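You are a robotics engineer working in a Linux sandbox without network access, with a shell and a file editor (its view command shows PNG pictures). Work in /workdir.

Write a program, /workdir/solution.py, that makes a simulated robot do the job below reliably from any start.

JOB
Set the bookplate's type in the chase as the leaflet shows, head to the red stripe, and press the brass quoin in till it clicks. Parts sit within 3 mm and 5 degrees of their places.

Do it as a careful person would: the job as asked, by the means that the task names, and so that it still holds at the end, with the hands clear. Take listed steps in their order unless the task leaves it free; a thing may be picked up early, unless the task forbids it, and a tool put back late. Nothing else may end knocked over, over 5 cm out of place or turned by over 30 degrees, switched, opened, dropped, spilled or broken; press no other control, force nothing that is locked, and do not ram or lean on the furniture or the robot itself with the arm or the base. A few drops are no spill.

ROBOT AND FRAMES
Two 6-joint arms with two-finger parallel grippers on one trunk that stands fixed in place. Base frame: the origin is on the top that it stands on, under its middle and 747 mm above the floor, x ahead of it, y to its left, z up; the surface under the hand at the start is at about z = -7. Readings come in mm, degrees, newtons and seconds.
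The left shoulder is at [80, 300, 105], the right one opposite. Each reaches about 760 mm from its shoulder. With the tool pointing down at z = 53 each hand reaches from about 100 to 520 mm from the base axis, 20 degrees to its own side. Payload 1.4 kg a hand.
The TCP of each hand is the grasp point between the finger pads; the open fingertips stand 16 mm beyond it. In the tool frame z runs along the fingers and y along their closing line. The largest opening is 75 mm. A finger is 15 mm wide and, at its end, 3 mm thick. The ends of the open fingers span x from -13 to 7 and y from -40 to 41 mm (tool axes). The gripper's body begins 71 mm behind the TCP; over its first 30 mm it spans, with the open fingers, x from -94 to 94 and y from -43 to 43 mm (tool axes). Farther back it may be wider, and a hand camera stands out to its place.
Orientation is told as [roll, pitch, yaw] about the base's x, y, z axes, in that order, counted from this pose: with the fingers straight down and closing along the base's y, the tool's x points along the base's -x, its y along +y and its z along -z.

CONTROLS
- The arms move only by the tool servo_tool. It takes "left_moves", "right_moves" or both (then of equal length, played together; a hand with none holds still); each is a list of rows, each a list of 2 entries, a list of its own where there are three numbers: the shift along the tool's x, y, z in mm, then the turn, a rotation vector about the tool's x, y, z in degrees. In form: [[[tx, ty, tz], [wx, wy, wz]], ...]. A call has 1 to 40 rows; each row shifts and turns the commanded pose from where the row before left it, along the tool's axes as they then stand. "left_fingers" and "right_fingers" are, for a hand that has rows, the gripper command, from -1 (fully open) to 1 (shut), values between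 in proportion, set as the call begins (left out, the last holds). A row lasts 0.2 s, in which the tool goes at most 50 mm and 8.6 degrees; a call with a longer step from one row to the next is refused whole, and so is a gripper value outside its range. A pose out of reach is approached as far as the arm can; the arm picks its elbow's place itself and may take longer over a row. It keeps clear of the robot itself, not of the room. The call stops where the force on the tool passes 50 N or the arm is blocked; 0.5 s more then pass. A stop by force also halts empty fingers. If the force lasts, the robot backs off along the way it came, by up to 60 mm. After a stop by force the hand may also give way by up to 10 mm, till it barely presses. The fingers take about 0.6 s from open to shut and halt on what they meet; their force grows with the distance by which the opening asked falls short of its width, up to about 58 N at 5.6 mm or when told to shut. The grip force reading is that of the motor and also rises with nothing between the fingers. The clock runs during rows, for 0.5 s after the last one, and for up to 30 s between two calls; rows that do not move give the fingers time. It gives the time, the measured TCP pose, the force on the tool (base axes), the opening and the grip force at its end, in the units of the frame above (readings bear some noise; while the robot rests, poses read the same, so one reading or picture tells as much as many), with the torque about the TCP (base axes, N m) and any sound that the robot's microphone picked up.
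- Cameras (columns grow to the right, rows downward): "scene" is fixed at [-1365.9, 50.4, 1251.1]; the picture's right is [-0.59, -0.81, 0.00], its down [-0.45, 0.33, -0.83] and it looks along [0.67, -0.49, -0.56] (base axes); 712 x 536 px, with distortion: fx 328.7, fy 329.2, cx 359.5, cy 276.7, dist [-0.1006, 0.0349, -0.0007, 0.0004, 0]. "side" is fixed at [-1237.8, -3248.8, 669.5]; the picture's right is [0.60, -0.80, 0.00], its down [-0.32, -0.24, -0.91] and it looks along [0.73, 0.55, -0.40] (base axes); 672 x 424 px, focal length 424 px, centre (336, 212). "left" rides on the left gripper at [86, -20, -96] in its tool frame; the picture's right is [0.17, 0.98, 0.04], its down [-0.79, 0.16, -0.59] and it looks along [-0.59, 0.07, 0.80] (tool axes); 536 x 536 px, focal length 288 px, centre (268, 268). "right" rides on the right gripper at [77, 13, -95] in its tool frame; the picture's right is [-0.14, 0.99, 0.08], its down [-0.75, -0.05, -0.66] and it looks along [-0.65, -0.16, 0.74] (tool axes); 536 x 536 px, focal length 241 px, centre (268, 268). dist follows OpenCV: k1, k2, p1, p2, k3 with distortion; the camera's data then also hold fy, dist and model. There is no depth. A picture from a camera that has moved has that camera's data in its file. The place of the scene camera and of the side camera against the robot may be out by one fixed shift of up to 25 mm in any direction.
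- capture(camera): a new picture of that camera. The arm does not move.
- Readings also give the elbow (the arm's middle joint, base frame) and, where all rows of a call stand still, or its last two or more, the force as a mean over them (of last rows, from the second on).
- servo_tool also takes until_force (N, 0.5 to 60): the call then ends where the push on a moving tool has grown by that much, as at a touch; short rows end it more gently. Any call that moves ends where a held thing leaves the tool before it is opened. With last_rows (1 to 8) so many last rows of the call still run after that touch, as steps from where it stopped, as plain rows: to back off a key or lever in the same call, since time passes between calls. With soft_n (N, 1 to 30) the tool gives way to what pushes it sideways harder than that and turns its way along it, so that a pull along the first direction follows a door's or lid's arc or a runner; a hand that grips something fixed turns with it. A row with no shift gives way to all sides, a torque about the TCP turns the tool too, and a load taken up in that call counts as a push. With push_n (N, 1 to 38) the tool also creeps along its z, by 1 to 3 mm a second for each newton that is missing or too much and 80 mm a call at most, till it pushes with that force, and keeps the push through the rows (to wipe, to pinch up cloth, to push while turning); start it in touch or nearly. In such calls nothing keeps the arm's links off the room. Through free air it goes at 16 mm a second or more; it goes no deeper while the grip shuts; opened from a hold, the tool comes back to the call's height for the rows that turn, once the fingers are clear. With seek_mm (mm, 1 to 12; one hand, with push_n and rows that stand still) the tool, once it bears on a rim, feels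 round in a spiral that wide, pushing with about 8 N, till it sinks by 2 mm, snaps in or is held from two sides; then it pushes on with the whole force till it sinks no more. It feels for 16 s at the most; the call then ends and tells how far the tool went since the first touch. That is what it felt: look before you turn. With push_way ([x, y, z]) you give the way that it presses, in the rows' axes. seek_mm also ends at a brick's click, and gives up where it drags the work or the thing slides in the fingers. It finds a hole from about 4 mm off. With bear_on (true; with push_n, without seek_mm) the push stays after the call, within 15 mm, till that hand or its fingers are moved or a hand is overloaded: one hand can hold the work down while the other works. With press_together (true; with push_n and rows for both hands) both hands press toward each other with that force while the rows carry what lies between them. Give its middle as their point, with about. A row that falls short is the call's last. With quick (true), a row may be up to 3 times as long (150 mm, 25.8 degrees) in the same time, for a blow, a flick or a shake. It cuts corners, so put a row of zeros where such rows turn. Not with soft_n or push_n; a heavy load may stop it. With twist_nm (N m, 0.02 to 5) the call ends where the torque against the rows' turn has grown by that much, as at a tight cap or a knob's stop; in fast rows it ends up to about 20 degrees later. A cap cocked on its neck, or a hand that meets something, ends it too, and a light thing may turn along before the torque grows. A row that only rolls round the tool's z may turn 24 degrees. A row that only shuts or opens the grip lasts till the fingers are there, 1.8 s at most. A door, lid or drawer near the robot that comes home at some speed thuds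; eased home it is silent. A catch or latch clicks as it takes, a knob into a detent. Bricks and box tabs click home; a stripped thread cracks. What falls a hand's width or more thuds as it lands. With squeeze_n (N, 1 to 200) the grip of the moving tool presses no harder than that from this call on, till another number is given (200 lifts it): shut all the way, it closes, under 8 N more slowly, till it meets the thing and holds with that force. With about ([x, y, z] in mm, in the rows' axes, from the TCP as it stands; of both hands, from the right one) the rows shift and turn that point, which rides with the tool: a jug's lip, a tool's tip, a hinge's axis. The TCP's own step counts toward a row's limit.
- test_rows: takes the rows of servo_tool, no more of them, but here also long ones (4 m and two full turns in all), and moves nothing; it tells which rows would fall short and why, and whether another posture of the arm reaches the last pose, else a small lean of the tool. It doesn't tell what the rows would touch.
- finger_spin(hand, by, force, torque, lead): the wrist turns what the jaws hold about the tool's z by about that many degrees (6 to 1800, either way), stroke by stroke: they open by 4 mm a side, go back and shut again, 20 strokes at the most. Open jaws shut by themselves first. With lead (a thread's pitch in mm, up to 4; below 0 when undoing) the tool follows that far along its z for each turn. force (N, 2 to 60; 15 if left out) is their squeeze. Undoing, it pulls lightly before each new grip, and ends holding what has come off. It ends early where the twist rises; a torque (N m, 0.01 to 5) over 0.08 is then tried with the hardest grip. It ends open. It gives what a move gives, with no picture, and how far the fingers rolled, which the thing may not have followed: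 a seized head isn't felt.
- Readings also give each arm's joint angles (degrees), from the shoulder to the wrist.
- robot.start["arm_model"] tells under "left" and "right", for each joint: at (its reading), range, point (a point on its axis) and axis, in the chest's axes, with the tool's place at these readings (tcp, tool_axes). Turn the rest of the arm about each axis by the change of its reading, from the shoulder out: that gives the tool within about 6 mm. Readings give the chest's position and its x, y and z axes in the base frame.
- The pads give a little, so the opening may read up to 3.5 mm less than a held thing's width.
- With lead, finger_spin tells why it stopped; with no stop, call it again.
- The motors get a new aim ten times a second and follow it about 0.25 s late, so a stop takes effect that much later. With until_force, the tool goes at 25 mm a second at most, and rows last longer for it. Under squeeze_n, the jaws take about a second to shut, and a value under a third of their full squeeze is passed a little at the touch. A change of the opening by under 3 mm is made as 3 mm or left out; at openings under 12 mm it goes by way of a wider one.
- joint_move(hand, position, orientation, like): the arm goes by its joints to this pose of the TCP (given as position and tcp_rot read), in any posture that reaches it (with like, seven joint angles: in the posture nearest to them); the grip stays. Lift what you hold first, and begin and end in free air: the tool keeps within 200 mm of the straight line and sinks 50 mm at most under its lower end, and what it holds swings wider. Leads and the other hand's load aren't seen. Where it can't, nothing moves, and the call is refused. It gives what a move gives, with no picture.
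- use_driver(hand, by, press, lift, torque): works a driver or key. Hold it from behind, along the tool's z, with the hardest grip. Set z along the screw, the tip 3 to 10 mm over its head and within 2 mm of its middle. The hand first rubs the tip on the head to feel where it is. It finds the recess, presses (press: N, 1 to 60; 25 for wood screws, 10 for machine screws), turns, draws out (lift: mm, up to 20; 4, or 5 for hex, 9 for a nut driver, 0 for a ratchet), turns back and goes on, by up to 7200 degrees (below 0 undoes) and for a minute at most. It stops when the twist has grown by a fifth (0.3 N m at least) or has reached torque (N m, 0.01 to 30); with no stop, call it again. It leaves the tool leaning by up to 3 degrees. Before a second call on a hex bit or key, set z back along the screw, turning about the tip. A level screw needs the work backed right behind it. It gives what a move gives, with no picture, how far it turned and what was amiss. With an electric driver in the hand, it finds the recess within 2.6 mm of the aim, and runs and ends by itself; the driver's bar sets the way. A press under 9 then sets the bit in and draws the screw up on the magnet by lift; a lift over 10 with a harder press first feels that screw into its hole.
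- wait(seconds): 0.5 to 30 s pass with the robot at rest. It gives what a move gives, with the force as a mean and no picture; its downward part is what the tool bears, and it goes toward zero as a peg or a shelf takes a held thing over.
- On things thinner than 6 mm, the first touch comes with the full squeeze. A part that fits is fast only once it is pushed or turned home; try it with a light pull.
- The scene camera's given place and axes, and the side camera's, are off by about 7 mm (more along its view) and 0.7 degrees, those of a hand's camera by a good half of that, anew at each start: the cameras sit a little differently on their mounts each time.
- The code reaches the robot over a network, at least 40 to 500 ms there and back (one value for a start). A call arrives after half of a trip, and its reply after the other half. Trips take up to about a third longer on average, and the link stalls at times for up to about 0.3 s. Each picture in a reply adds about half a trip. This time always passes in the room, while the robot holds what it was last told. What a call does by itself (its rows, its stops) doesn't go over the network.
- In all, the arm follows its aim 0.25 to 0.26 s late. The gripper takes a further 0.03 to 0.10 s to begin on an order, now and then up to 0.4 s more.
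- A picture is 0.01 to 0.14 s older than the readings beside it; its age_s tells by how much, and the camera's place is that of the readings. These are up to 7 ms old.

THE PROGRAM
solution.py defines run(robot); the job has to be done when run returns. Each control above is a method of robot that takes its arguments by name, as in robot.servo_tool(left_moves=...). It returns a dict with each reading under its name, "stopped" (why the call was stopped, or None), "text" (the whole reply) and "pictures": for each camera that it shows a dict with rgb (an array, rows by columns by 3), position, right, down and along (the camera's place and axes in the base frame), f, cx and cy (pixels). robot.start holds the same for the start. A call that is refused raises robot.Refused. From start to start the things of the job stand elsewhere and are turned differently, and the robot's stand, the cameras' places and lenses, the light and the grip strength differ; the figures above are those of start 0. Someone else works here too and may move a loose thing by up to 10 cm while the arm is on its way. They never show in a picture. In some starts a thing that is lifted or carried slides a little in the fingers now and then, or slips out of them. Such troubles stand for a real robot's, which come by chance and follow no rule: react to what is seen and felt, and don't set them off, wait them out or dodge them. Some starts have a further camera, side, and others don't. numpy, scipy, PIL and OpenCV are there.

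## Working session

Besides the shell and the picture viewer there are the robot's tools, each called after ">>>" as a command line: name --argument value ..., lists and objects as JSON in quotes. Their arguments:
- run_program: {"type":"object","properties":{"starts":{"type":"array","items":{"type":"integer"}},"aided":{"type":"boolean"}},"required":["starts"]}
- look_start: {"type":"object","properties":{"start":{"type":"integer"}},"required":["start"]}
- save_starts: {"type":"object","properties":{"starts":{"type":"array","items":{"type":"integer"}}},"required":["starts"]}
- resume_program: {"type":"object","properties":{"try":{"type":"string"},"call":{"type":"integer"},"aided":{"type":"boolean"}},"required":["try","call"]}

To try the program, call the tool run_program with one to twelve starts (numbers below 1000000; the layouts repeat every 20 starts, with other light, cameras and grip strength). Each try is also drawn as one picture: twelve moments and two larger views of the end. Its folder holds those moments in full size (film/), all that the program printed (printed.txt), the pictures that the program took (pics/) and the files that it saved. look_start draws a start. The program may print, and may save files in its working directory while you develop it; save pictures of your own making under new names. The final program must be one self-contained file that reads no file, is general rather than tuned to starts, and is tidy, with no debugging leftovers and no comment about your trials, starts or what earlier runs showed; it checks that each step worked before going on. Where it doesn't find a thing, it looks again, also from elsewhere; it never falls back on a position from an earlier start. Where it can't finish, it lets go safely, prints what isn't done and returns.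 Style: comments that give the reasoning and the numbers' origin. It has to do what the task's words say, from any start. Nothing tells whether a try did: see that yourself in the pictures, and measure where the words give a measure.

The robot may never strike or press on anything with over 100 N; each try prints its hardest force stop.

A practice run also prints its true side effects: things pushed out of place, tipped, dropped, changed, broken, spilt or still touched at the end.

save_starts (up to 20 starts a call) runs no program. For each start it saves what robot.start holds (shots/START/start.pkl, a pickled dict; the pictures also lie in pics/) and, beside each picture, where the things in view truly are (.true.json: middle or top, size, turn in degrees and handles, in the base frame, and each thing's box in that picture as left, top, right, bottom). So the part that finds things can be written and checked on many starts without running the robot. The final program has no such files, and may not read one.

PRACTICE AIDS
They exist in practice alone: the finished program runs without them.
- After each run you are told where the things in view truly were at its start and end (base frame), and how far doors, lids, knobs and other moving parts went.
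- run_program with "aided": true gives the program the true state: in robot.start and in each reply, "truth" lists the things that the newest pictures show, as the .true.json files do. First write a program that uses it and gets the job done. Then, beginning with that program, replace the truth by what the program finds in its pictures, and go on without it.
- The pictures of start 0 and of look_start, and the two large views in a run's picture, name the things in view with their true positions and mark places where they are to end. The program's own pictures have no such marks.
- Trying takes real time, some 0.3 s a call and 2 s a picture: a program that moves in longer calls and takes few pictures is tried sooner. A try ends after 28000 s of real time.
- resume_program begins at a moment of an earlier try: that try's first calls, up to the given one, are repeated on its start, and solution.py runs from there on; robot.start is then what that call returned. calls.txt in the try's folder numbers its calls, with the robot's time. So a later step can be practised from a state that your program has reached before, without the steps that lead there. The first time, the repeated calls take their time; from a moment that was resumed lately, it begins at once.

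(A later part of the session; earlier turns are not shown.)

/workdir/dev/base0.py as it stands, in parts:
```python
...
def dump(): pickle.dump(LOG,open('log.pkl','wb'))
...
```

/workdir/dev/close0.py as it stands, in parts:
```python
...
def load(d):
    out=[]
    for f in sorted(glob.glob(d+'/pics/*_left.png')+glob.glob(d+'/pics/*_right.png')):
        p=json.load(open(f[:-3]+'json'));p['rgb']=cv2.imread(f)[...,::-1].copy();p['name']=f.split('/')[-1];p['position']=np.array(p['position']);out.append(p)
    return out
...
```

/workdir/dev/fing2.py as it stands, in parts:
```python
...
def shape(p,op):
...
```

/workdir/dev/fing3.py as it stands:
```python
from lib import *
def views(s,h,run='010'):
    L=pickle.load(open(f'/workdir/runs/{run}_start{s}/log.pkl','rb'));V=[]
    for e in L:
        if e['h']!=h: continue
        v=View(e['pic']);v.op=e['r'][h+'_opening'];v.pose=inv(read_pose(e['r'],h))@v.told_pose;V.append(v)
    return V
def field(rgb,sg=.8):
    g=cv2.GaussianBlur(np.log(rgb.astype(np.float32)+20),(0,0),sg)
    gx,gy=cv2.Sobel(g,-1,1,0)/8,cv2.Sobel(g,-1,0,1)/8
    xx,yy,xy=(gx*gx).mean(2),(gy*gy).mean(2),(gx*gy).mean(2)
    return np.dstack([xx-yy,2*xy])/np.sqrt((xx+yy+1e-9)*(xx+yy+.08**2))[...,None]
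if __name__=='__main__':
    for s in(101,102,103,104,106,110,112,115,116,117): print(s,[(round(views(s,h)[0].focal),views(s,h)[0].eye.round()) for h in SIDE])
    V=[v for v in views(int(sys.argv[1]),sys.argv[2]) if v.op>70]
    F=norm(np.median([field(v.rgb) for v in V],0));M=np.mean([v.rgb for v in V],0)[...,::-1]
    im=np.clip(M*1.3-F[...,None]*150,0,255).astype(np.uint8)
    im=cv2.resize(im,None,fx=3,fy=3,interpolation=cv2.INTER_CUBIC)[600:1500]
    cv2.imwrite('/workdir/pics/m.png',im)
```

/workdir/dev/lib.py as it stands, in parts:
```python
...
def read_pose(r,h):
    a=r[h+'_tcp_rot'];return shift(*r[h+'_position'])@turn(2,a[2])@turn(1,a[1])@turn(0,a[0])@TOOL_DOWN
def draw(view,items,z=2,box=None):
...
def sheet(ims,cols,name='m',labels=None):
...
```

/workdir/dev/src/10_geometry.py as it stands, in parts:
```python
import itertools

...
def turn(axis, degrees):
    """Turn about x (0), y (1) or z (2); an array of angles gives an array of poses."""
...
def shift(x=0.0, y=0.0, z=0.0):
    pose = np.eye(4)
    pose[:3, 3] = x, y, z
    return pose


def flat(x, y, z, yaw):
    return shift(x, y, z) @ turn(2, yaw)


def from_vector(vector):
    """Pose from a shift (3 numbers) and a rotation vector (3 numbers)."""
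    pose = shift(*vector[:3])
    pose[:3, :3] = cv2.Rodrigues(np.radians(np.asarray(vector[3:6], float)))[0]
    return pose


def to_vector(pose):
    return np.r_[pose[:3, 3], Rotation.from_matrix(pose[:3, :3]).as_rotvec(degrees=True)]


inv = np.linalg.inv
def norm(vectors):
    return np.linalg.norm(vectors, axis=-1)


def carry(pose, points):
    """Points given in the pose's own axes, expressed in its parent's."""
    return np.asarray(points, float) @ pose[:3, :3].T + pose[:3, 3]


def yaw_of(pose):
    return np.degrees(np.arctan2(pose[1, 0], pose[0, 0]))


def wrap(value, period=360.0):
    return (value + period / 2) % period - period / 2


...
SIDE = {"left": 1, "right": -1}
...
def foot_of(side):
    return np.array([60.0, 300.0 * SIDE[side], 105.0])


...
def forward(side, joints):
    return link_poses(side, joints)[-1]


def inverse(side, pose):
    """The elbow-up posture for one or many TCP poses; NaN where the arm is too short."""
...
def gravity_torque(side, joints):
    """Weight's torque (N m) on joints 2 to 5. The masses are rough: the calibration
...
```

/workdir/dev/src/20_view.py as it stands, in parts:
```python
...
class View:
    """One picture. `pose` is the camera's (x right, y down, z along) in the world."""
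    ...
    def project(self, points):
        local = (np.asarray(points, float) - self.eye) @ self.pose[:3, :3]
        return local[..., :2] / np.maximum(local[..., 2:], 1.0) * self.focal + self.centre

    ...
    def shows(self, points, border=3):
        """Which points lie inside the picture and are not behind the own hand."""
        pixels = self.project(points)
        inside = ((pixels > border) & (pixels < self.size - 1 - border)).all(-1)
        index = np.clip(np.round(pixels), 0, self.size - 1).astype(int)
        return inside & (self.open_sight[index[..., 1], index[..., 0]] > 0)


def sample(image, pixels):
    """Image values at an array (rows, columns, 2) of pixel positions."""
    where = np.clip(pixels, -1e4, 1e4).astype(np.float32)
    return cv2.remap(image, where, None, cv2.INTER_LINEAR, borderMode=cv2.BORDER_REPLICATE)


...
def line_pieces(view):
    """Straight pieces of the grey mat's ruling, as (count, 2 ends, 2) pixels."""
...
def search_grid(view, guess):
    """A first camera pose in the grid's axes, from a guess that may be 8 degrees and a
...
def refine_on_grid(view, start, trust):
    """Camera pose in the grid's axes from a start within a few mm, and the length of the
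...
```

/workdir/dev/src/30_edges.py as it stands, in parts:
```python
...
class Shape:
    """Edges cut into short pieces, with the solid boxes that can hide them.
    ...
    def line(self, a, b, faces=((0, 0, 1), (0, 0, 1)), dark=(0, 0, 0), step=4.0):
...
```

View /workdir/pics/m.png

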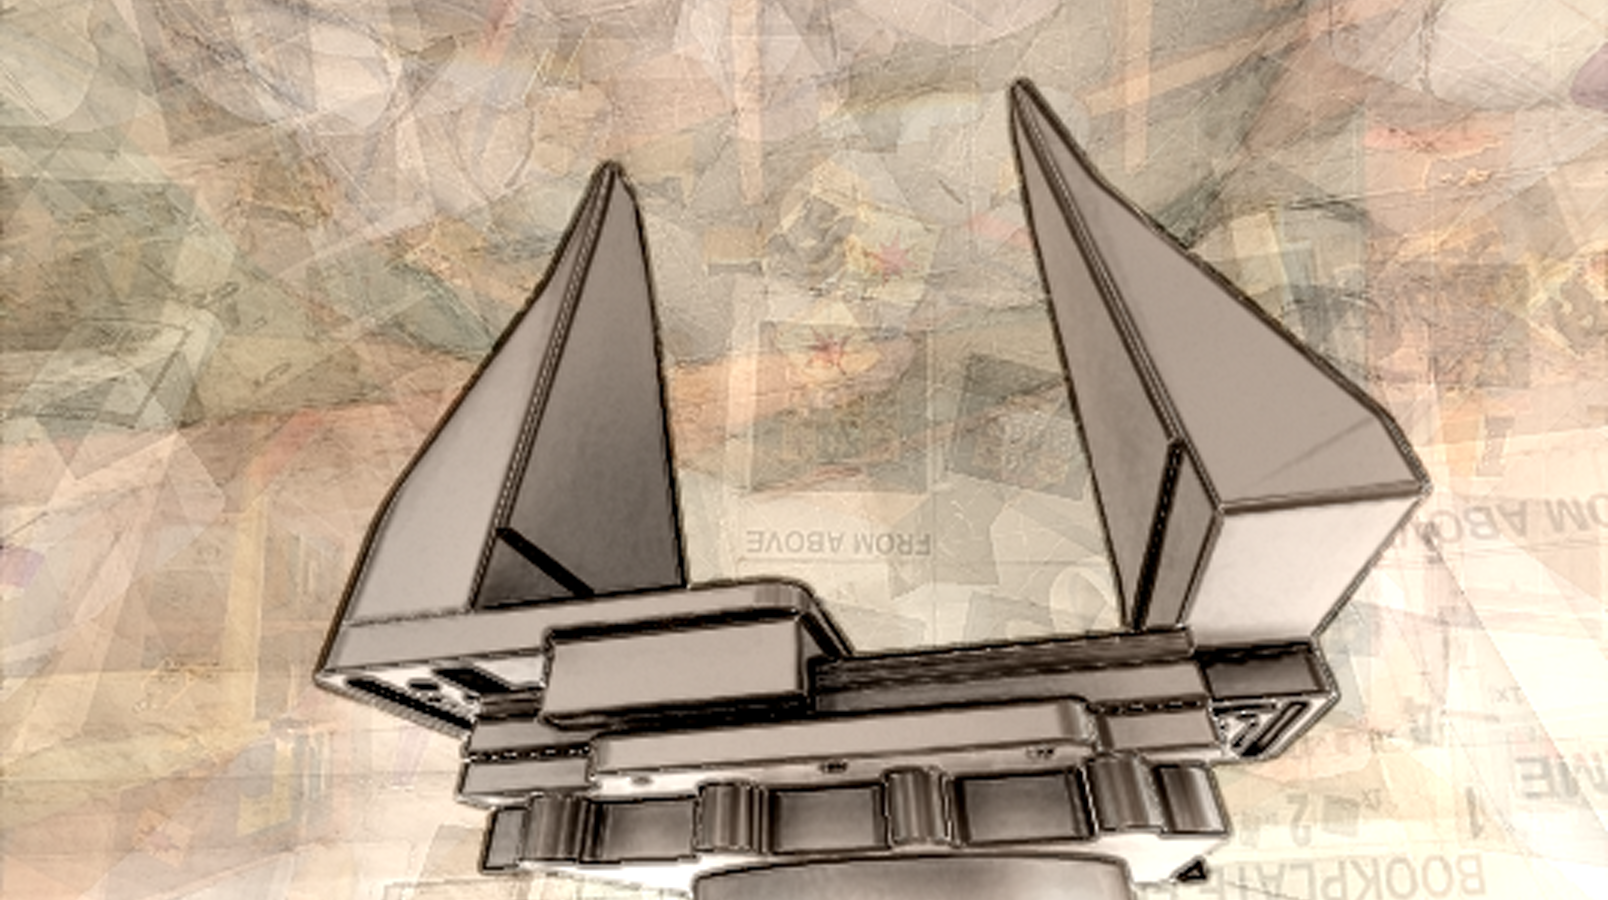

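View /workdir/pics/m2.png

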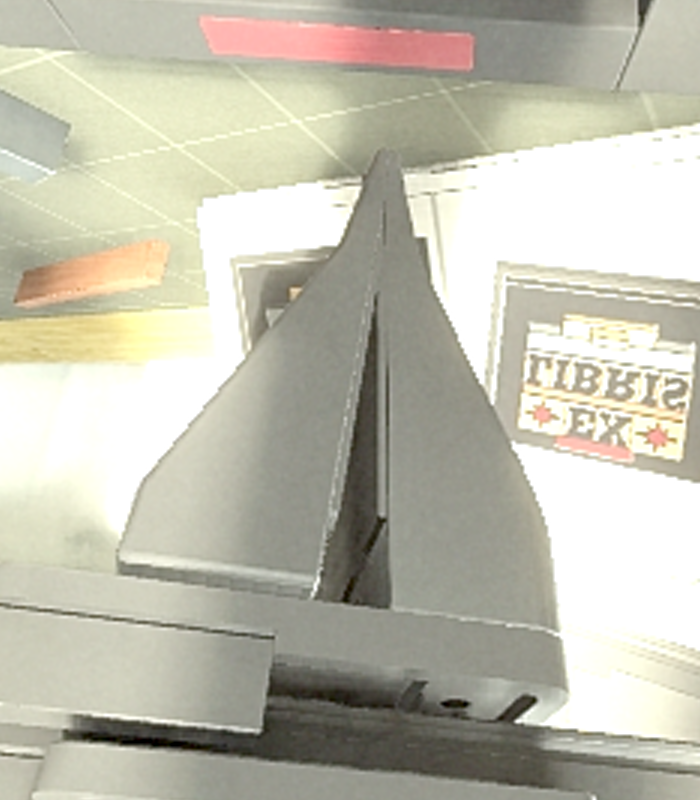

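```bash
cd /workdir/dev; cat > fing4.py <<'E'
from fing3 import *
A={'Ati':[(583,104),(1011,83),None],'Ato':[(568,102),(1027,80),(376,152)],'Aft':[(581,150),(1010,125),None],'Afm':[(500,460),(1083,440),None],'Akn':[(470,207),(1113,190),(338,250)],'Ahp':[(155,422),(1382,410),(143,482)],'Abo':[(95,497),(1432,485),(117,555)],'Abk':[(237,683),(1310,642),None],
'Bti':[(977,191),(617,162),None],'Bto':[(992,193),(602,163),(398,152)],'Bft':[(957,235),(636,197),None],'Bfm':[(918,540),(680,505),None],'Bkn':[(1048,300),(554,262),(428,275)],'Bhp':[(1217,528),(390,495),(543,510)],'Bpb':[(1303,727),(316,675),(568,690)],'Bpi':[(780,612),(785,578),None],'Bpj':[(905,624),(665,590),None]}
N=list(A);E=[('Ati','Ato'),('Ati','Aft'),('Aft','Afm'),('Ato','Akn'),('Akn','Ahp'),('Ahp','Abo'),('Abo','Abk'),('Bti','Bto'),('Bti','Bft'),('Bft','Bfm'),('Bto','Bkn'),('Bkn','Bhp'),('Bhp','Bpb'),('Bpi','Bpj')]
def pt(X,n,h,op):
    p=X[N.index(n)];g=SIDE[h]*(1 if n[0]=='B' else -1);return np.array([p[0],g*(op/2+p[1]),p[2]])
L=views(116,'left');R=views(117,'right')
def res(x):
    X=x[:-12].reshape(-1,3);o=[]
    for n in N:
        for k,uv in enumerate(A[n]):
            if uv is None: continue
            v,h,op,c=((L[0],'left',75,x[-12:-6]),(R[0],'right',75,x[-6:]),(L[0],'left',0,x[-12:-6]))[k]
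            o+=list((v.project(carry(from_vector(c),pt(X,n,h,op)))-[(uv[0]+400*(k==2))/3-.33,uv[1]/3+200-.33])*(1 if n[1:] not in('fm','pj','bk') else .3))
        if n[1:] in('fm','ft'): o.append(X[N.index(n),1])
    o+=list((X[N.index('Bpi')]-X[N.index('Bpj')])[[0,2]]*2)
    return np.r_[o,x[-12:]/np.tile([3,3,3,.25,.25,.25],2),(X[0,[0,2]]-[6,16])*3]
x=least_squares(res,np.zeros(3*len(N)+12),loss='soft_l1').x;X=x[:-12].reshape(-1,3);X0=X.copy();print(dict(zip(N,X.round(1))),x[-12:])
def pieces(X,h,op,cnt):
    return np.concatenate([pt(X,a,h,op)+np.outer((np.arange(c)+.5)/c,pt(X,b,h,op)-pt(X,a,h,op)) for (a,b),c in zip(E,cnt)]),np.concatenate([np.tile(pt(X,b,h,op)-pt(X,a,h,op),(c,1)) for (a,b),c in zip(E,cnt)])
cnt=[max(3,int(norm(X[N.index(a)]-X[N.index(b)])/1.5)) for a,b in E]
closed_ok=np.concatenate([[a[1:] in('to','kn','hp')]*c for (a,b),c in zip(E,cnt)])
C=[]
for s in(101,102,103,104,106,110,112,115,116,117):
    for h in SIDE:
        V=views(s,h);c=dict(s=s,h=h,v=V[0],im=[(75,np.median([field(v.rgb) for v in V if v.op>70],0))]+[(0,field(v.rgb)) for v in V if v.op<3]);C.append(c)
        v=V[0];P,T=pieces(X,h,75,cnt);t=v.project(P+.01*T)-v.project(P);a=2*np.arctan2(t[:,1],t[:,0])
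        D=np.array(list(itertools.product(np.arange(-8,8.1,.5),np.arange(-8,8.1,.5),np.arange(-14,14.1,1))))@v.pose[:3,:3].T
        sc=-(sample(cv2.GaussianBlur(c['im'][0][1],(0,0),1.2),v.project(P[None]+D[:,None]))*np.c_[np.cos(a),np.sin(a)]).sum(2).mean(1);c['x']=np.r_[D[sc.argmax()],0,0,0]
for it in range(5):
    obs=[]
    for i,c in enumerate(C):
        for op,F in c['im']:
            v=c['v'];P,T=pieces(X,c['h'],op,cnt);M=from_vector(c['x']);m=v.project(carry(M,P));t=v.project(carry(M,P+.01*T))-m;a=2*np.arctan2(t[:,1],t[:,0]);nr=t[:,::-1]*[1,-1]/norm(t)[:,None]
            off=np.arange(-4,4.01,.1);pr=ndimage.gaussian_filter1d(-(sample(F,m[:,None]+off[:,None]*nr[:,None])*np.c_[np.cos(a),np.sin(a)][:,None]).sum(2),7,axis=1)
            w=(pr.max(1)>.25)*v.shows(carry(M,P))*(closed_ok if op==0 else 1);obs.append((i,op,m+off[pr.argmax(1)][:,None]*nr,nr,w))
    def res(x):
        X=x[:3*len(N)].reshape(-1,3);cs=x[3*len(N):].reshape(-1,6);PP={(h,op):pieces(X,h,op,cnt)[0] for h in SIDE for op in(0,75)}
        return np.concatenate([((C[i]['v'].project(carry(from_vector(cs[i]),PP[C[i]['h'],op]))-m)*nr).sum(1)*w for i,op,m,nr,w in obs]+[(cs/[6,6,6,.5,.5,.5]).ravel(),(X-X0).ravel()/4])
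    o=least_squares(res,np.r_[X.ravel(),np.ravel([c['x'] for c in C])],loss='soft_l1',f_scale=.4,max_nfev=12);X=o.x[:3*len(N)].reshape(-1,3)
    for c,xx in zip(C,o.x[3*len(N):].reshape(-1,6)):c['x']=xx
    print(np.percentile(abs(o.fun[o.fun!=0]),[50,90]))
print(dict(zip(N,X.round(1).tolist())));cs=np.array([c['x'] for c in C]);print(cs.mean(0),cs.std(0))
ims=[]
for c in C[:4]:
    sh=Shape()
    for a,b in E: sh.line(pt(X,a,c['h'],75),pt(X,b,c['h'],75),((1,0,0),)*2)
    ims.append(draw(c['v'],[(sh,from_vector(c['x']))],2)[100:650,100:900])
sheet(ims,2);pickle.dump({(c['s'],c['h']):c['x'] for c in C},open('mounts.pkl','wb'))
E
time python3 fing4.py
```

```text
{'Ati': array([ 6. ,  0.6, 16. ]), 'Ato': array([ 6.2,  3.1, 14.8]), 'Aft': array([-2. , -0.2, 13.3]), 'Afm': array([-29.9,   0. , -33. ]), 'Akn': array([  9.3,   7.8, -17.3]), 'Ahp': array([  7.1,  24.8, -53.2]), 'Abo': array([  6.7,  25.1, -60.9]), 'Abk': array([-39.3,  23.2, -62.4]), 'Bti': array([ 9. , -3.7, 10.7]), 'Bto': array([ 7. ,  0.7, 13.9]), 'Bft': array([-7.2,  0.1, 17.9]), 'Bfm': array([-45.6,  -0. , -28.5]), 'Bkn': array([ 3.2,  7.5, -8.1]), 'Bhp': array([  4.5,  21.6, -46.8]), 'Bpb': array([  6.5,  20.6, -68.4]), 'Bpi': array([ 23.3, -39.5, -69.6]), 'Bpj': array([ 23.3, -28.9, -69.5])} [-1.35  1.32 -1.49 -0.06 -0.01  0.03 -3.91 -0.89 -2.19 -0.03  0.    0.09]
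[0.22 0.73]
[0.19 0.62]
[0.19 0.6 ]
[0.19 0.59]
[0.2 0.6]
{'Ati': [6.4, -0.2, 14.8], 'Ato': [7.3, 2.2, 14.8], 'Aft': [-4.9, -0.8, 9.6], 'Afm': [-40.2, 1.4, -28.8], 'Akn': [8.3, 7.1, -14.0], 'Ahp': [8.4, 24.1, -54.4], 'Abo': [8.0, 24.3, -61.6], 'Abk': [-39.3, 24.1, -61.9], 'Bti': [7.3, -1.8, 13.2], 'Bto': [7.9, 0.8, 13.1], 'Bft': [-4.6, -1.9, 12.1], 'Bfm': [-39.9, -1.0, -30.7], 'Bkn': [8.0, 5.4, -13.5], 'Bhp': [7.5, 20.8, -49.8], 'Bpb': [6.1, 22.1, -68.2], 'Bpi': [7.9, -39.5, -64.6], 'Bpj': [8.3, -28.9, -63.6]}
[ 0.56 -0.73 -0.61 -0.07  0.   -0.03] [4.21 2.44 3.98 0.26 0.2  0.21]
real	0m35.958s
user	0m44.765s
sys	0m3.199s
```

View /workdir/pics/m.png

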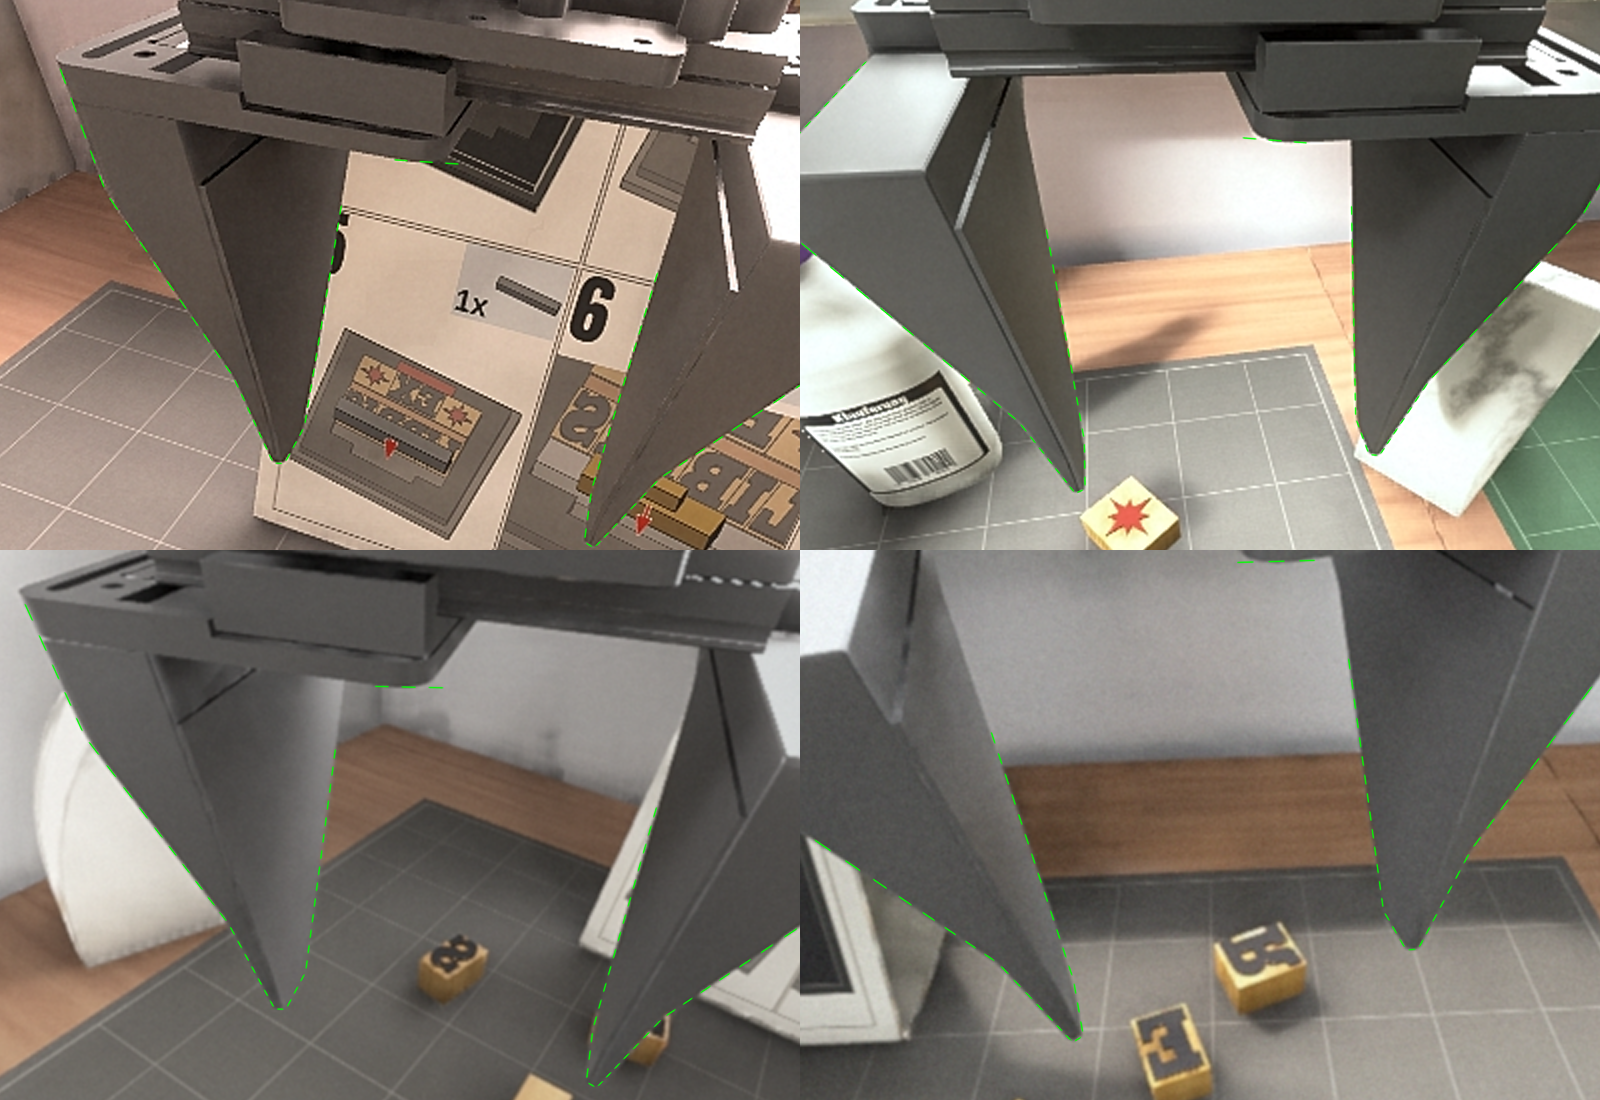

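```bash
cd /workdir/dev; cat >> src/30_edges.py <<'E'
def edge_field(rgb, blur, knee):
    """Edges as vectors of twice their normal's angle, so that light-to-dark and dark-to-light
    add up. Their length levels off at 1 beyond a slope of `knee` (share of the brightness a pixel)."""
    levels = cv2.GaussianBlur(np.log(rgb.astype(np.float32) + 20), (0, 0), blur)
    gx, gy = cv2.Sobel(levels, -1, 1, 0) / 8, cv2.Sobel(levels, -1, 0, 1) / 8
    xx, yy, xy = (gx * gx).mean(2), (gy * gy).mean(2), (gx * gy).mean(2)
    return np.dstack([xx - yy, 2 * xy]) / np.sqrt((xx + yy + 1e-9) * (xx + yy + knee**2))[..., None]


E
cat > src/40_hand.py <<'E'
# ======================================================================================
# The hand as its own camera sees it
# ======================================================================================

# A finger's outline, triangulated from pictures of the open and the shut hand: tool x,
# distance outward from half the opening, tool z. It runs from the far edge round the tip
# and up the back. The tips lean inward, so they are what touches a part.
TIP = 16.0
FINGER = np.array([[-40, 0.2, -27.7], [-4.7, -1.3, 13.5], [6.8, -1.0, TIP], [7.6, 1.5, TIP],
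                   [8.1, 6.2, -11.7], [8.0, 22.5, -50.0], [8.0, 23.4, -59.6]])
FULL_OPENING = 75.0


def on_finger(points, which, opening):
    return (np.asarray(points, float) + [0, opening / 2, 0]) * [1, which, 1]


def find_mount(views, told_mount):
    """Where the camera truly sits on the hand. Its given place is some mm out, so it is
    shifted till the fingers' outline lies on the edges that stay put through all the views."""
    still_edges = np.median([edge_field(view.rgb, 0.8, 0.08) for view in views], axis=0)
    outline = Shape()
    for which in (-1, 1):
        for a, b in itertools.pairwise(on_finger(FINGER, which, FULL_OPENING)):
            outline.line(a, b, step=1.5)
    camera = copy.copy(views[0])
    camera.pose = told_mount
    for span, blur in ((10.0, 1.5), (1.2, 0.6)):
        points = outline.pieces[:, 0]
        along = camera.project(points + outline.pieces[:, 1]) - camera.project(points)
        twice = 2 * np.arctan2(along[:, 0], -along[:, 1])
        steps = np.linspace(-span, span, 31)
        shifts = np.array(list(itertools.product(steps, steps, 1.8 * steps))) @ told_mount[:3, :3].T
        found = sample(cv2.GaussianBlur(still_edges, (0, 0), blur), camera.project(points - shifts[:, None]))
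        agreement = (found * np.c_[np.cos(twice), np.sin(twice)]).sum((1, 2))
        camera.pose = shift(*shifts[agreement.argmax()]) @ camera.pose
    return camera.pose


def sight_past_hand(view, mount, opening):
    """Mask of the pixels that neither the fingers nor the gripper's body cover."""
    lower = np.r_[FINGER[1:5], [[-26, 0, -12], [-26, 6, -12], [8, 0, -12]]]
    upper = np.r_[FINGER[4:], lower[-3:], [FINGER[0], [8, 2, -60], [-70, 2, -60], [-70, 23, -60]]]
    solids = [on_finger(part, which, opening) for part in (lower, upper) for which in (-1, 1)]
    half = max(50, opening / 2 + 24)
    solids.append(list(itertools.product((9, -90), (-half, half), (-61, -100))))
    solids.append(list(itertools.product((-10, -80), (-35, 35), (-100, -150))))
    mask = np.ones(view.rgb.shape[:2], np.uint8)
    for solid in solids:
        pixels = view.project(carry(view.pose @ inv(mount), solid))
        cv2.fillConvexPoly(mask, cv2.convexHull(np.round(pixels).astype(np.int32)), 0)
    return cv2.erode(mask, np.ones((5, 5), np.uint8))


# ======================================================================================
# What the arms' readings truly mean
# ======================================================================================

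class ArmModel:
    """Turns joint readings into the hand's true pose. It is fitted to all the places at
    which the hand's camera has located itself on the mat."""

    # How far each unknown may be from zero: the foot (x, y, z, yaw), the zero of joints 2 to 6,
    # the give of joints 2 to 5 (degrees per N m), the play of joints 4 and 5, the camera's seat.
    SPREAD = np.array([4, 4, 10, 2] + [3] * 5 + [0.3, 0.3, 0.6, 0.6] + [0.4] * 2 + [1.5] * 3 + [0.25] * 2)

    def __init__(self, side):
        self.side = side
        self.values = np.zeros(len(self.SPREAD))
        self.joints, self.poses = [], []

    def pose(self, joints, values=None):
        values = self.values if values is None else values
        torque = gravity_torque(self.side, joints)
        true = np.array(joints, float)
        true[..., 0:] += values[3:9]
        true[..., 1:5] += values[9:13] * torque
        true[..., 3:5] += values[13:15] * np.tanh(torque[..., 2:] / 0.1)
        return shift(*values[:3]) @ forward(self.side, true) @ from_vector(np.r_[values[15:20], 0])

    def misses(self, values, poses):
        """Shifts and turns, in the world's axes, from the model's poses to the measured ones."""
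        own = self.pose(self.joints, values)
        turns = Rotation.from_matrix(poses[:, :3, :3] @ own[:, :3, :3].transpose(0, 2, 1))
        return np.c_[poses[:, :3, 3] - own[:, :3, 3], turns.as_rotvec(degrees=True)]

    def learn(self, joints, pose):
        self.joints.append(joints)
        self.poses.append(pose)
        poses = np.array(self.poses)
        self.values = least_squares(lambda v: np.r_[(self.misses(v, poses) / MODEL_SCATTER).ravel(), v / self.SPREAD],
                                    self.values, x_scale=self.SPREAD, loss="soft_l1", max_nfev=4).x


# What the fitted model leaves unexplained, in mm and degrees.
MODEL_SCATTER = np.array([0.7] * 3 + [0.2] * 3)


E
sed -i 's/^import itertools$/import copy\nimport itertools/' src/10_geometry.py
cat > t2.py <<'E'
from lib import *
M0=pickle.load(open('mounts.pkl','rb'));out={}
Q=[None,[0,-15,103,85,0,0],[10,-20,100,85,15,85],[20,-20,100,85,-15,85],[-10,-30,115,85,-30,105],[-30,5,87,85,0,10],[-35,-10,92,85,0,-80],[-20,-30,112,85,30,-110]]
for s in(101,102,103,104,106,110,112,115,116,117):
    L=pickle.load(open(f'/workdir/runs/010_start{s}/log.pkl','rb'))
    for h in SIDE:
        V=[];t=time.time();sg=SIDE[h]
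        for e in L:
            if e['h']!=h: continue
            v=View(e['pic']);v.op=e['r'][h+'_opening'];v.read=read_pose(e['r'],h);v.joints=inverse(h,v.read);V.append(v)
        tr=np.array([to_vector(inv(forward(h,np.array(q)*[sg,1,1,1,sg,sg]))@v.read) for q,v in zip(Q[1:],V[1:])])
        told=inv(V[0].read)@V[0].told_pose;m=find_mount([v for v in V if v.op>70],told)
        d=to_vector(m@inv(told)@from_vector(M0[s,h]))[:3]
        su=[]
        for v in V:
            v.pose=shift(z=5)@v.read@m;v.open_sight=sight_past_hand(v,m,v.op);v.pieces=line_pieces(v)
            p=search_grid(v,v.pose);v.sup=0
            if p is not None: v.grid,v.sup=refine_on_grid(v,p,(10,2))
            su.append(int(v.sup))
        print(s,h,d,su,'track',tr.mean(0)[:3],tr.std(0),round(time.time()-t,1));out[s,h]=(m,V)
pickle.dump(out,open('surv.pkl','wb'))
E
python3 t2.py
```

```text
101 left [0.01 0.43 2.09] [1212, 1266, 1299, 1111, 1429, 1296, 984, 1662, 817] track [-0.12 -0.07 -0.18] [0.66 0.37 0.32 0.16 0.1  0.26] 1.8
101 right [ 0.03 -0.76  2.08] [611, 554, 507, 1130, 1790, 952, 1342, 1329] track [-0.36 -0.22 -0.34] [0.52 0.28 0.41 0.1  0.2  0.2 ] 1.5
102 left [-0.22  0.92  2.22] [1626, 1659, 1378, 2107, 2310, 1461, 1473, 1811, 595] track [-0.37  0.39  0.18] [0.52 0.83 0.47 0.12 0.12 0.18] 1.9
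102 right [ 0.04 -0.81  2.34] [1145, 882, 907, 1371, 1852, 1371, 1322, 565] track [-0.07 -0.36  0.11] [0.92 0.48 0.38 0.13 0.25 0.22] 1.7
103 left [0.03 0.62 1.83] [1241, 1142, 583, 1419, 1036, 981, 1568, 884, 1051] track [-0.2  -0.36 -0.39] [0.77 0.82 0.49 0.1  0.2  0.24] 1.7
103 right [-0.04 -0.85  2.59] [1466, 1697, 1543, 1751, 1673, 1629, 1535, 1962] track [-0.32 -0.65  0.13] [0.71 0.76 0.5  0.08 0.21 0.18] 1.4
104 left [-0.03  0.84  2.37] [1393, 1381, 659, 1411, 2069, 1212, 1697, 982, 850] track [-0.28 -0.09 -0.29] [0.68 0.5  0.38 0.08 0.1  0.26] 1.5
104 right [ 0.11 -0.79  2.09] [1210, 961, 1308, 1280, 1546, 1426, 968, 1252] track [-0.06  0.1  -0.11] [0.55 0.34 0.42 0.11 0.11 0.1 ] 1.7
106 left [0.04 0.91 2.09] [1097, 1255, 814, 1613, 2349, 1505, 1790, 1094, 904] track [-0.16 -0.09  0.02] [0.54 0.72 0.63 0.08 0.18 0.2 ] 1.6
106 right [-0.17 -0.9   2.32] [1580, 1502, 1225, 1734, 2139, 873, 1524, 1468] track [-0.39  0.11 -0.32] [0.6  0.72 0.3  0.17 0.21 0.2 ] 1.7
110 left [-0.18  0.87  2.49] [1147, 1299, 1037, 1685, 1508, 1617, 1402, 1261, 437] track [-0.05 -0.46 -0.26] [0.6  0.5  0.22 0.12 0.18 0.2 ] 1.7
110 right [-0.06 -0.68  2.31] [1470, 1745, 1334, 2121, 2039, 1425, 1317, 2088] track [-0.08 -0.23 -0.  ] [0.56 0.47 0.22 0.06 0.13 0.2 ] 1.4
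112 left [-0.22  1.01  2.6 ] [897, 1051, 670, 1317, 1749, 1529, 1464, 833, 845] track [-0.09  0.19  0.3 ] [0.99 0.57 0.78 0.07 0.12 0.22] 1.6
112 right [-0.03 -0.91  2.24] [1546, 1551, 1426, 1978, 2103, 1396, 1134, 1462] track [ 0.02 -0.26  0.07] [0.99 0.88 0.53 0.12 0.19 0.26] 1.4
115 left [0.01 0.94 2.3 ] [1197, 1060, 736, 950, 1523, 1215, 1004, 728, 655] track [ 0.04 -0.09  0.13] [0.68 0.9  0.56 0.22 0.13 0.19] 1.6
115 right [ 0.35 -0.58  1.9 ] [1196, 1106, 1435, 1677, 1729, 671, 726, 1710] track [-0.39 -0.09  0.42] [0.66 0.77 0.5  0.19 0.11 0.23] 1.4
116 left [-0.06  0.84  2.27] [1015, 942, 888, 669, 1718, 1170, 969, 953, 316] track [ 0.04 -0.   -0.6 ] [0.82 0.63 0.32 0.07 0.19 0.26] 1.7
116 right [-0.11 -0.82  2.16] [217, 315, 1425, 1233, 2155, 1126, 1472, 1382] track [-0.03  0.04  0.29] [0.75 0.6  0.55 0.14 0.19 0.23] 1.7
117 left [0.03 0.85 2.14] [1217, 1227, 1003, 1649, 1563, 1542, 1435, 1417, 732] track [-0.18 -0.35 -0.2 ] [0.72 0.37 0.42 0.12 0.17 0.2 ] 1.5
117 right [ 0.06 -0.93  2.3 ] [1127, 1226, 1138, 1590, 1660, 1227, 1164, 1329] track [-0.15 -0.21  0.19] [0.95 0.45 0.43 0.19 0.21 0.18] 1.5
```

```bash
cd /workdir/dev; cat > t3.py <<'E'
from lib import *
D=pickle.load(open('surv.pkl','rb'));Z={101:-10,102:-2,103:-10,104:-2,106:-5,110:-9,112:-5,115:0,116:-5,117:0};AL=[]
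for (s,h),(m,V) in D.items():
    V=[v for v in V if v.sup>300];A=ArmModel(h);A.joints=[v.joints for v in V];G=np.array([v.grid@inv(m) for v in V])
    yaw=np.median([yaw_of(v.pose@inv(v.grid)) for v in V]);SP=A.SPREAD.copy();SP[[0,1,3]]=.01
    def res(x,w):
        r=A.misses(x[3:],flat(x[0],x[1],0,yaw+x[2])@G);r[:,:2]=wrap(r[:,:2]@turn(2,yaw+x[2])[:2,:2],GRID_PITCH)*w;return r
    f=lambda x,w:np.r_[(res(x,w)/MODEL_SCATTER).ravel(),x[3:]/SP,x[:3]/100]
    x=least_squares(f,np.zeros(23),args=(0,),loss='soft_l1').x;d=res(x,1)[:,:2];c=np.exp(2j*np.pi*d/GRID_PITCH).mean(0)
    x[:2]=turn(2,yaw+x[2])[:2,:2]@(-np.angle(c)*GRID_PITCH/2/np.pi);x1=x.copy()
    x=least_squares(f,x,args=(1,),loss='cauchy').x;r=res(x,1);AL.append(x[3:])
    print(s,h[0],abs(c),x1[:2],x[:2],round(yaw+x[2],2),'z',round(x[5]+Z[s],1),'med',np.median(abs(r),0),'bad',(norm(r[:,:3])>3).sum())
print(np.mean(AL,0),np.std(AL,0),sep='\n')
E
python3 t3.py
```

```text
101 l [1.   0.98] [-13.86  18.81] [-13.22  18.59] -0.42 z -4.6 med [0.13 0.17 0.19 0.37 0.02 0.1 ] bad 0
101 r [0.98 0.91] [-12.48  21.74] [-15.3   20.61] 0.27 z -5.5 med [0.36 0.28 0.31 0.25 0.15 0.13] bad 2
102 l [1.   0.98] [13.29 14.27] [14.21 14.31] -13.72 z -2.7 med [0.09 0.18 0.5  0.11 0.03 0.14] bad 1
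102 r [0.99 0.99] [ 4.01 14.87] [ 1.27 11.78] -13.31 z -2.8 med [0.43 0.18 0.22 0.11 0.09 0.1 ] bad 1
103 l [0.99 0.98] [-10.41  23.66] [-10.88  23.23] -8.52 z -7.1 med [0.22 0.37 0.3  0.25 0.08 0.11] bad 1
103 r [0.98 0.98] [-12.76 -21.34] [-15.92 -22.77] -8.19 z -8.2 med [0.18 0.37 0.26 0.11 0.07 0.1 ] bad 0
104 l [1.   0.97] [-11.66  22.16] [-13.06  22.36] -15.19 z -2.1 med [0.2  0.82 0.4  0.32 0.08 0.07] bad 1
104 r [0.99 0.99] [-13.37  25.72] [-16.42  24.23] -14.17 z -3.4 med [0.22 0.17 0.32 0.25 0.05 0.03] bad 0
106 l [1.   0.98] [-3.44  7.78] [-4.75  8.74] 7.43 z -4.6 med [0.19 0.13 0.13 0.06 0.07 0.13] bad 0
106 r [1.   0.99] [-2.62  8.56] [-3.2   8.08] 7.63 z -2.8 med [0.11 0.12 0.11 0.11 0.03 0.11] bad 0
110 l [1.   0.99] [-18.09  -8.98] [-19.55  -7.84] 7.25 z -6.1 med [0.28 0.18 0.13 0.14 0.15 0.16] bad 0
110 r [1.   0.99] [ 3.33 -8.87] [ 3.65 -9.42] 7.48 z -5.4 med [0.08 0.21 0.09 0.21 0.06 0.06] bad 0
112 l [0.99 0.98] [ 2.95 11.4 ] [ 0.01 12.66] 7.46 z -6.6 med [0.22 0.15 0.41 0.36 0.09 0.1 ] bad 0
112 r [0.98 0.98] [-22.84   7.5 ] [-20.08   7.87] 6.79 z 1.2 med [0.1  0.12 0.14 0.04 0.06 0.13] bad 0
115 l [0.97 0.98] [-24.13  14.58] [-28.78  16.88] 14.89 z -1.4 med [0.38 0.21 0.48 0.32 0.08 0.11] bad 0
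115 r [1.   0.99] [-10.52  13.69] [-10.08  13.43] 15.22 z -1.5 med [0.15 0.12 0.15 0.04 0.04 0.07] bad 0
116 l [0.99 0.99] [-19.98 -24.46] [-19.68 -24.47] 2.02 z -2.5 med [0.17 0.28 0.22 0.12 0.04 0.13] bad 0
116 r [0.99 0.77] [ -7.81 -24.11] [ -8.8  -23.37] 1.63 z -2.9 med [0.09 0.33 0.2  0.12 0.13 0.13] bad 4
117 l [1.   0.98] [-5.12 11.49] [-7.39 12.12] -0.39 z -4.6 med [0.14 0.24 0.26 0.19 0.07 0.09] bad 0
117 r [1.   0.99] [3.08 6.14] [0.98 5.3 ] 0.08 z -4.0 med [0.16 0.24 0.1  0.09 0.03 0.07] bad 0
[ 0.   -0.    0.93  0.   -0.26 -0.42  0.43  0.05  0.51  0.    0.05  0.12  0.15  0.03  0.18  0.29 -0.09 -4.05  0.03  0.05]
[0.   0.   2.88 0.   0.34 0.34 2.47 1.35 2.17 0.02 0.08 0.12 0.06 0.1  0.12 0.31 0.56 1.37 0.25 0.23]
```

```bash
cd /workdir/dev; cat > t4.py <<'E'
from lib import *
D=pickle.load(open('surv.pkl','rb'));Z={101:-10,102:-2,103:-10,104:-2,106:-5,110:-9,112:-5,115:0,116:-5,117:0};AL=[]
for (s,h),(m,V) in D.items():
    V=[v for v in V if v.sup>300];A=ArmModel(h);A.joints=[v.joints for v in V];G=np.array([v.grid for v in V])
    yaw=np.median([yaw_of(v.pose@inv(v.grid)) for v in V]);SP=A.SPREAD.copy();SP[[0,1,3]]=.01;SP[13:15]=2;SP[9:13]*=3
    def W(x):
        g=G.copy();g[:,:3,3]*=1+x[23]/100;return shift(*foot_of(h))@from_vector([0,0,0,x[24],x[25],0])@shift(*-foot_of(h))@flat(x[0],x[1],0,yaw+x[2])@g@inv(m)
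    def res(x,w):
        r=A.misses(x[3:23],W(x));r[:,:2]=wrap(r[:,:2]@turn(2,yaw+x[2])[:2,:2],GRID_PITCH*(1+x[23]/100))*w;return r
    f=lambda x,w:np.r_[(res(x,w)/MODEL_SCATTER*2).ravel(),x[3:23]/SP,x[:3]/100,x[23]/3,x[24:]/float(sys.argv[1])]
    x=least_squares(f,np.zeros(26),args=(0,),loss='soft_l1').x;x[23]=0;d=res(x,1)[:,:2];c=np.exp(2j*np.pi*d/GRID_PITCH).mean(0)
    x[:2]=turn(2,yaw+x[2])[:2,:2]@(-np.angle(c)*GRID_PITCH/2/np.pi);x1=x.copy()
    x=least_squares(f,x,args=(1,),loss='cauchy').x;r=res(x,1);AL.append(x[3:])
    print(s,h[0],'z',round(x[5]+Z[s],1),x[23:],'med',np.median(abs(r),0),'bad',np.nonzero(norm(r[:,:3])>3)[0],x[16:18])
    if (s,h) in((101,'left'),(112,'left'),(116,'right')): print(np.c_[r,gravity_torque(h,A.joints)])
print(np.mean(AL,0),np.std(AL,0),sep='\n')
E
python3 t4.py 0.001
```

```text
101 l z -8.0 [-0.3 -0.   0. ] med [0.05 0.07 0.15 0.28 0.03 0.08] bad [8] [-0.28  0.06]
[[-0.05 -0.01  0.01 -0.1  -0.01 -0.03  9.07  5.42  0.    0.  ]
 [ 0.01 -0.07  0.3  -0.06 -0.06 -0.08  3.23  5.46  0.22  0.  ]
 [ 0.04  0.02 -0.24 -0.03  0.07 -0.07  2.48  5.44  0.45 -0.14]
 [ 0.26  0.06  0.51 -0.28  0.01  0.01  2.48  5.44  0.46  0.14]
 [-0.42 -0.06 -0.15  0.48 -0.01  0.05  1.13  5.45  0.29  0.27]
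 [ 0.11  1.25 -0.01  0.7  -0.03  0.2   6.15  5.42  0.1   0.  ]
 [-0.16  0.12 -0.06  0.56 -0.    0.12  3.97  5.45  0.4   0.  ]
 [-0.   -0.48  0.15  0.03 -0.04 -0.14  1.09  5.44  0.39 -0.27]
 [ 0.05  3.74 -0.12  0.78 -0.28  0.19  6.71  5.98  0.75  0.  ]]
101 r z -8.4 [ 0.3 -0.   0. ] med [0.39 0.06 0.21 0.21 0.04 0.09] bad [0 1 7] [0.98 0.42]
102 l z -5.8 [ 0.07 -0.    0.  ] med [0.06 0.15 0.38 0.05 0.04 0.08] bad [8] [ 0.03 -0.13]
102 r z 2.3 [ 0.79 -0.    0.  ] med [0.14 0.25 0.16 0.02 0.03 0.13] bad [7] [ 0.21 -0.77]
103 l z 1.6 [ 1.76 -0.    0.  ] med [0.04 0.1  0.19 0.05 0.16 0.06] bad [8] [ 1.03 -0.13]
103 r z -8.1 [0.34 0.   0.  ] med [0.14 0.17 0.24 0.03 0.07 0.1 ] bad [] [ 0.18 -0.43]
104 l z 1.7 [ 1.83 -0.    0.  ] med [0.05 0.1  0.16 0.06 0.06 0.06] bad [] [ 0.85 -0.72]
104 r z -2.3 [0.81 0.   0.  ] med [0.1  0.13 0.33 0.19 0.02 0.04] bad [] [0.36 0.34]
106 l z -4.0 [ 1.06 -0.    0.  ] med [0.03 0.16 0.14 0.07 0.05 0.12] bad [] [0.35 0.07]
106 r z -2.6 [-0.06  0.    0.  ] med [0.09 0.14 0.05 0.05 0.02 0.09] bad [] [-0.09 -0.27]
110 l z -4.7 [ 1.01 -0.    0.  ] med [0.04 0.08 0.18 0.02 0.12 0.15] bad [] [0.33 0.23]
110 r z -3.9 [-0.39 -0.    0.  ] med [0.12 0.18 0.11 0.06 0.01 0.07] bad [] [-0.43 -0.1 ]
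112 l z -3.8 [ 1.19 -0.    0.  ] med [0.1  0.02 0.26 0.1  0.06 0.07] bad [] [0.28 0.12]
[[-0.04 -0.85  0.22 -0.24 -0.   -0.05  9.07  5.44  0.01  0.  ]
 [-0.21  0.01 -0.01 -0.47 -0.28  0.03  3.19  5.46  0.22  0.  ]
 [-0.01  0.02 -0.29 -0.02 -0.03 -0.07  2.48  5.44  0.45 -0.14]
 [ 0.27 -0.02  1.04 -0.51 -0.02 -0.05  2.47  5.44  0.46  0.14]
 [-0.08  0.56  0.26  0.03  0.25  0.08  1.12  5.45  0.29  0.27]
 [ 0.09  0.01 -0.66  0.29 -0.06  0.15  6.16  5.42  0.1   0.  ]
 [ 0.1  -0.22 -0.28  0.08  0.44  0.13  3.98  5.45  0.4  -0.  ]
 [-0.54  0.02  0.1  -0.01 -0.01 -0.13  1.15  5.46  0.39 -0.27]
 [ 0.1   1.21 -0.03  0.1  -0.5  -0.01  6.74  5.98  0.75  0.  ]]
112 r z 4.9 [0.6 0.  0. ] med [0.08 0.1  0.07 0.03 0.04 0.12] bad [] [0.08 0.13]
115 l z 2.8 [ 1.62 -0.    0.  ] med [0.18 0.1  0.19 0.05 0.03 0.07] bad [] [ 1.3  -0.12]
115 r z -0.8 [ 0.77  0.   -0.  ] med [0.07 0.11 0.1  0.04 0.04 0.07] bad [] [0.23 0.08]
116 l z -0.9 [ 0.75 -0.    0.  ] med [0.09 0.21 0.13 0.06 0.02 0.12] bad [] [ 0.27 -0.08]
116 r z -2.8 [ 0.66 -0.    0.  ] med [0.08 0.06 0.11 0.14 0.04 0.08] bad [0 1 2 6] [0.38 0.44]
[[-1.85  0.05 -4.07  1.2  -1.23  0.5   3.26  5.46  0.22  0.  ]
 [ 0.1  10.96 -0.12 -0.04 -0.01  0.08  2.48  5.44  0.45  0.14]
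 [-1.33 -2.65 -1.12  1.75 -0.39  0.14  2.5   5.44  0.46 -0.14]
 [ 0.08 -0.    0.11  0.04  0.03 -0.07  1.11  5.44  0.29 -0.27]
 [ 0.03 -0.06  0.02 -0.14 -0.04 -0.05  6.17  5.43  0.1  -0.  ]
 [-0.    0.03  0.1  -0.06  0.38 -0.08  3.98  5.46  0.4  -0.  ]
 [-0.05 10.1   0.03  0.16 -0.    0.17  1.12  5.44  0.39  0.26]]
117 l z -3.0 [ 1.04 -0.    0.  ] med [0.08 0.04 0.17 0.05 0.06 0.08] bad [] [0.5  0.24]
117 r z -1.4 [0.74 0.   0.  ] med [0.12 0.25 0.07 0.09 0.03 0.07] bad [] [0.27 0.36]
[ 0.   -0.    2.43  0.    0.04 -2.56  0.59  0.05  0.48 -0.01  0.32 -0.01  1.45  0.34 -0.01  0.88 -0.16 -2.74  0.03  0.2   0.73 -0.    0.  ]
[0.   0.   3.63 0.   0.37 3.01 2.64 1.35 2.17 0.03 0.53 0.59 1.61 0.42 0.33 0.37 0.67 1.42 0.27 0.3  0.6  0.   0.  ]
```

```bash
cd /workdir/dev; cat >> lib.py <<'E'
def truth(s,run='010'):
    T={}
    for e in pickle.load(open(f'/workdir/runs/{run}_start{s}/log.pkl','rb')):
        t=e['truth'];t=t['things'] if isinstance(t,dict) else t
        for x in t or []:
            if x['centre'][2]>-50 and not any(k[0]==x['name'] and norm(np.array(k[1])-x['centre'])<5 for k in T): T[x['name'],tuple(x['centre'])]=x
    return list(T.values())
def mosaic(V,z=20,res=1.5,box=(-50,700,-560,660)):
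    X,Y=np.meshgrid(np.arange(box[1],box[0],-res),np.arange(box[3],box[2],-res),indexing='ij');P=np.dstack([X,Y,0*X+z]);best=np.zeros(X.shape);out=np.zeros(X.shape+(3,),np.uint8)
    for v in V:
        w=v.shows(P)*v.eye[2]/norm(P-v.eye)**3;m=w>best;out[m]=sample(v.rgb,v.project(P))[m];best[m]=w[m]
    return out[...,::-1].copy(),lambda p:(int((box[3]-p[1])/res),int((box[1]-p[0])/res))
def draw_truth(im,f,T):
    for t in T:
        if 'size' in t:
            c=carry(flat(*t['centre'],t['yaw']),np.array([[1,1,0],[1,-1,0],[-1,-1,0],[-1,1,0]])*t['size']/2);cv2.polylines(im,[np.array([f(p) for p in c])],True,(0,255,0),1)
E
cat >> t3.py <<'E'
E
sed -e 's/^    print(s,h\[0\].*/    print(s,h[0],x[6:12])\n    for v,rr in zip(V,r): v.pose=flat(x[0],x[1],0,yaw+x[2])@v.grid;p=A.pose(v.joints,x[3:])@m;R2=turn(2,yaw+x[2])[:2,:2];v.pose[:2,3]=p[:2,3]+R2@wrap((v.pose[:2,3]-p[:2,3])@R2,GRID_PITCH)\n    if s in(110,115): im,f=mosaic(V,res=1.6);draw_truth(im,f,truth(s));IM.append(im)/' -e 's/;AL=\[\]/;AL=[];IM=[]/' t3.py > t5.py; echo "sheet(IM,2)" >> t5.py; python3 t5.py
```

```text
101 l [ 0.   -0.21 -0.71  0.9  -0.84  2.3 ]
101 r [ 0.    0.31 -0.26  1.67  0.59 -0.39]
102 l [-0.   -0.26 -1.14 -3.57 -1.29  3.57]
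102 r [-0.   -0.42 -0.12  0.69 -1.48  1.12]
103 l [ 0.   -0.22 -0.52  4.02 -1.3   1.83]
103 r [-0.    0.18 -0.73  3.94  1.25  0.64]
104 l [ 0.    0.08 -0.77 -0.53 -0.46  0.71]
104 r [-0.   -0.2  -0.54  0.04  2.62 -1.19]
106 l [-0.   -0.83 -0.42 -0.41 -1.05  1.88]
106 r [-0.   -0.23 -0.2   0.1  -0.44  0.89]
110 l [ 0.   -0.83  0.39  4.35 -1.4  -1.4 ]
110 r [-0.   -0.18 -0.33 -0.05 -0.62  3.28]
112 l [-0.   -0.42 -0.46  2.02  2.11 -0.  ]
112 r [-0.   -0.42 -0.12 -5.73  0.16 -2.66]
115 l [-0.   -0.89 -0.32  0.82  1.72 -1.79]
115 r [-0.   -0.12 -0.74 -3.35  2.49  2.98]
116 l [ 0.   -0.44  0.12  0.33 -0.11 -2.19]
116 r [ 0.    0.35 -0.81 -0.41 -1.87 -3.03]
117 l [ 0.   -0.4  -0.26  2.85  0.41 -1.2 ]
117 r [ 0.   -0.12 -0.36  0.96  0.46  4.77]
[ 0.   -0.    0.93  0.   -0.26 -0.42  0.43  0.05  0.51  0.    0.05  0.12  0.15  0.03  0.18  0.29 -0.09 -4.05  0.03  0.05]
[0.   0.   2.88 0.   0.34 0.34 2.47 1.35 2.17 0.02 0.08 0.12 0.06 0.1  0.12 0.31 0.56 1.37 0.25 0.23]
```

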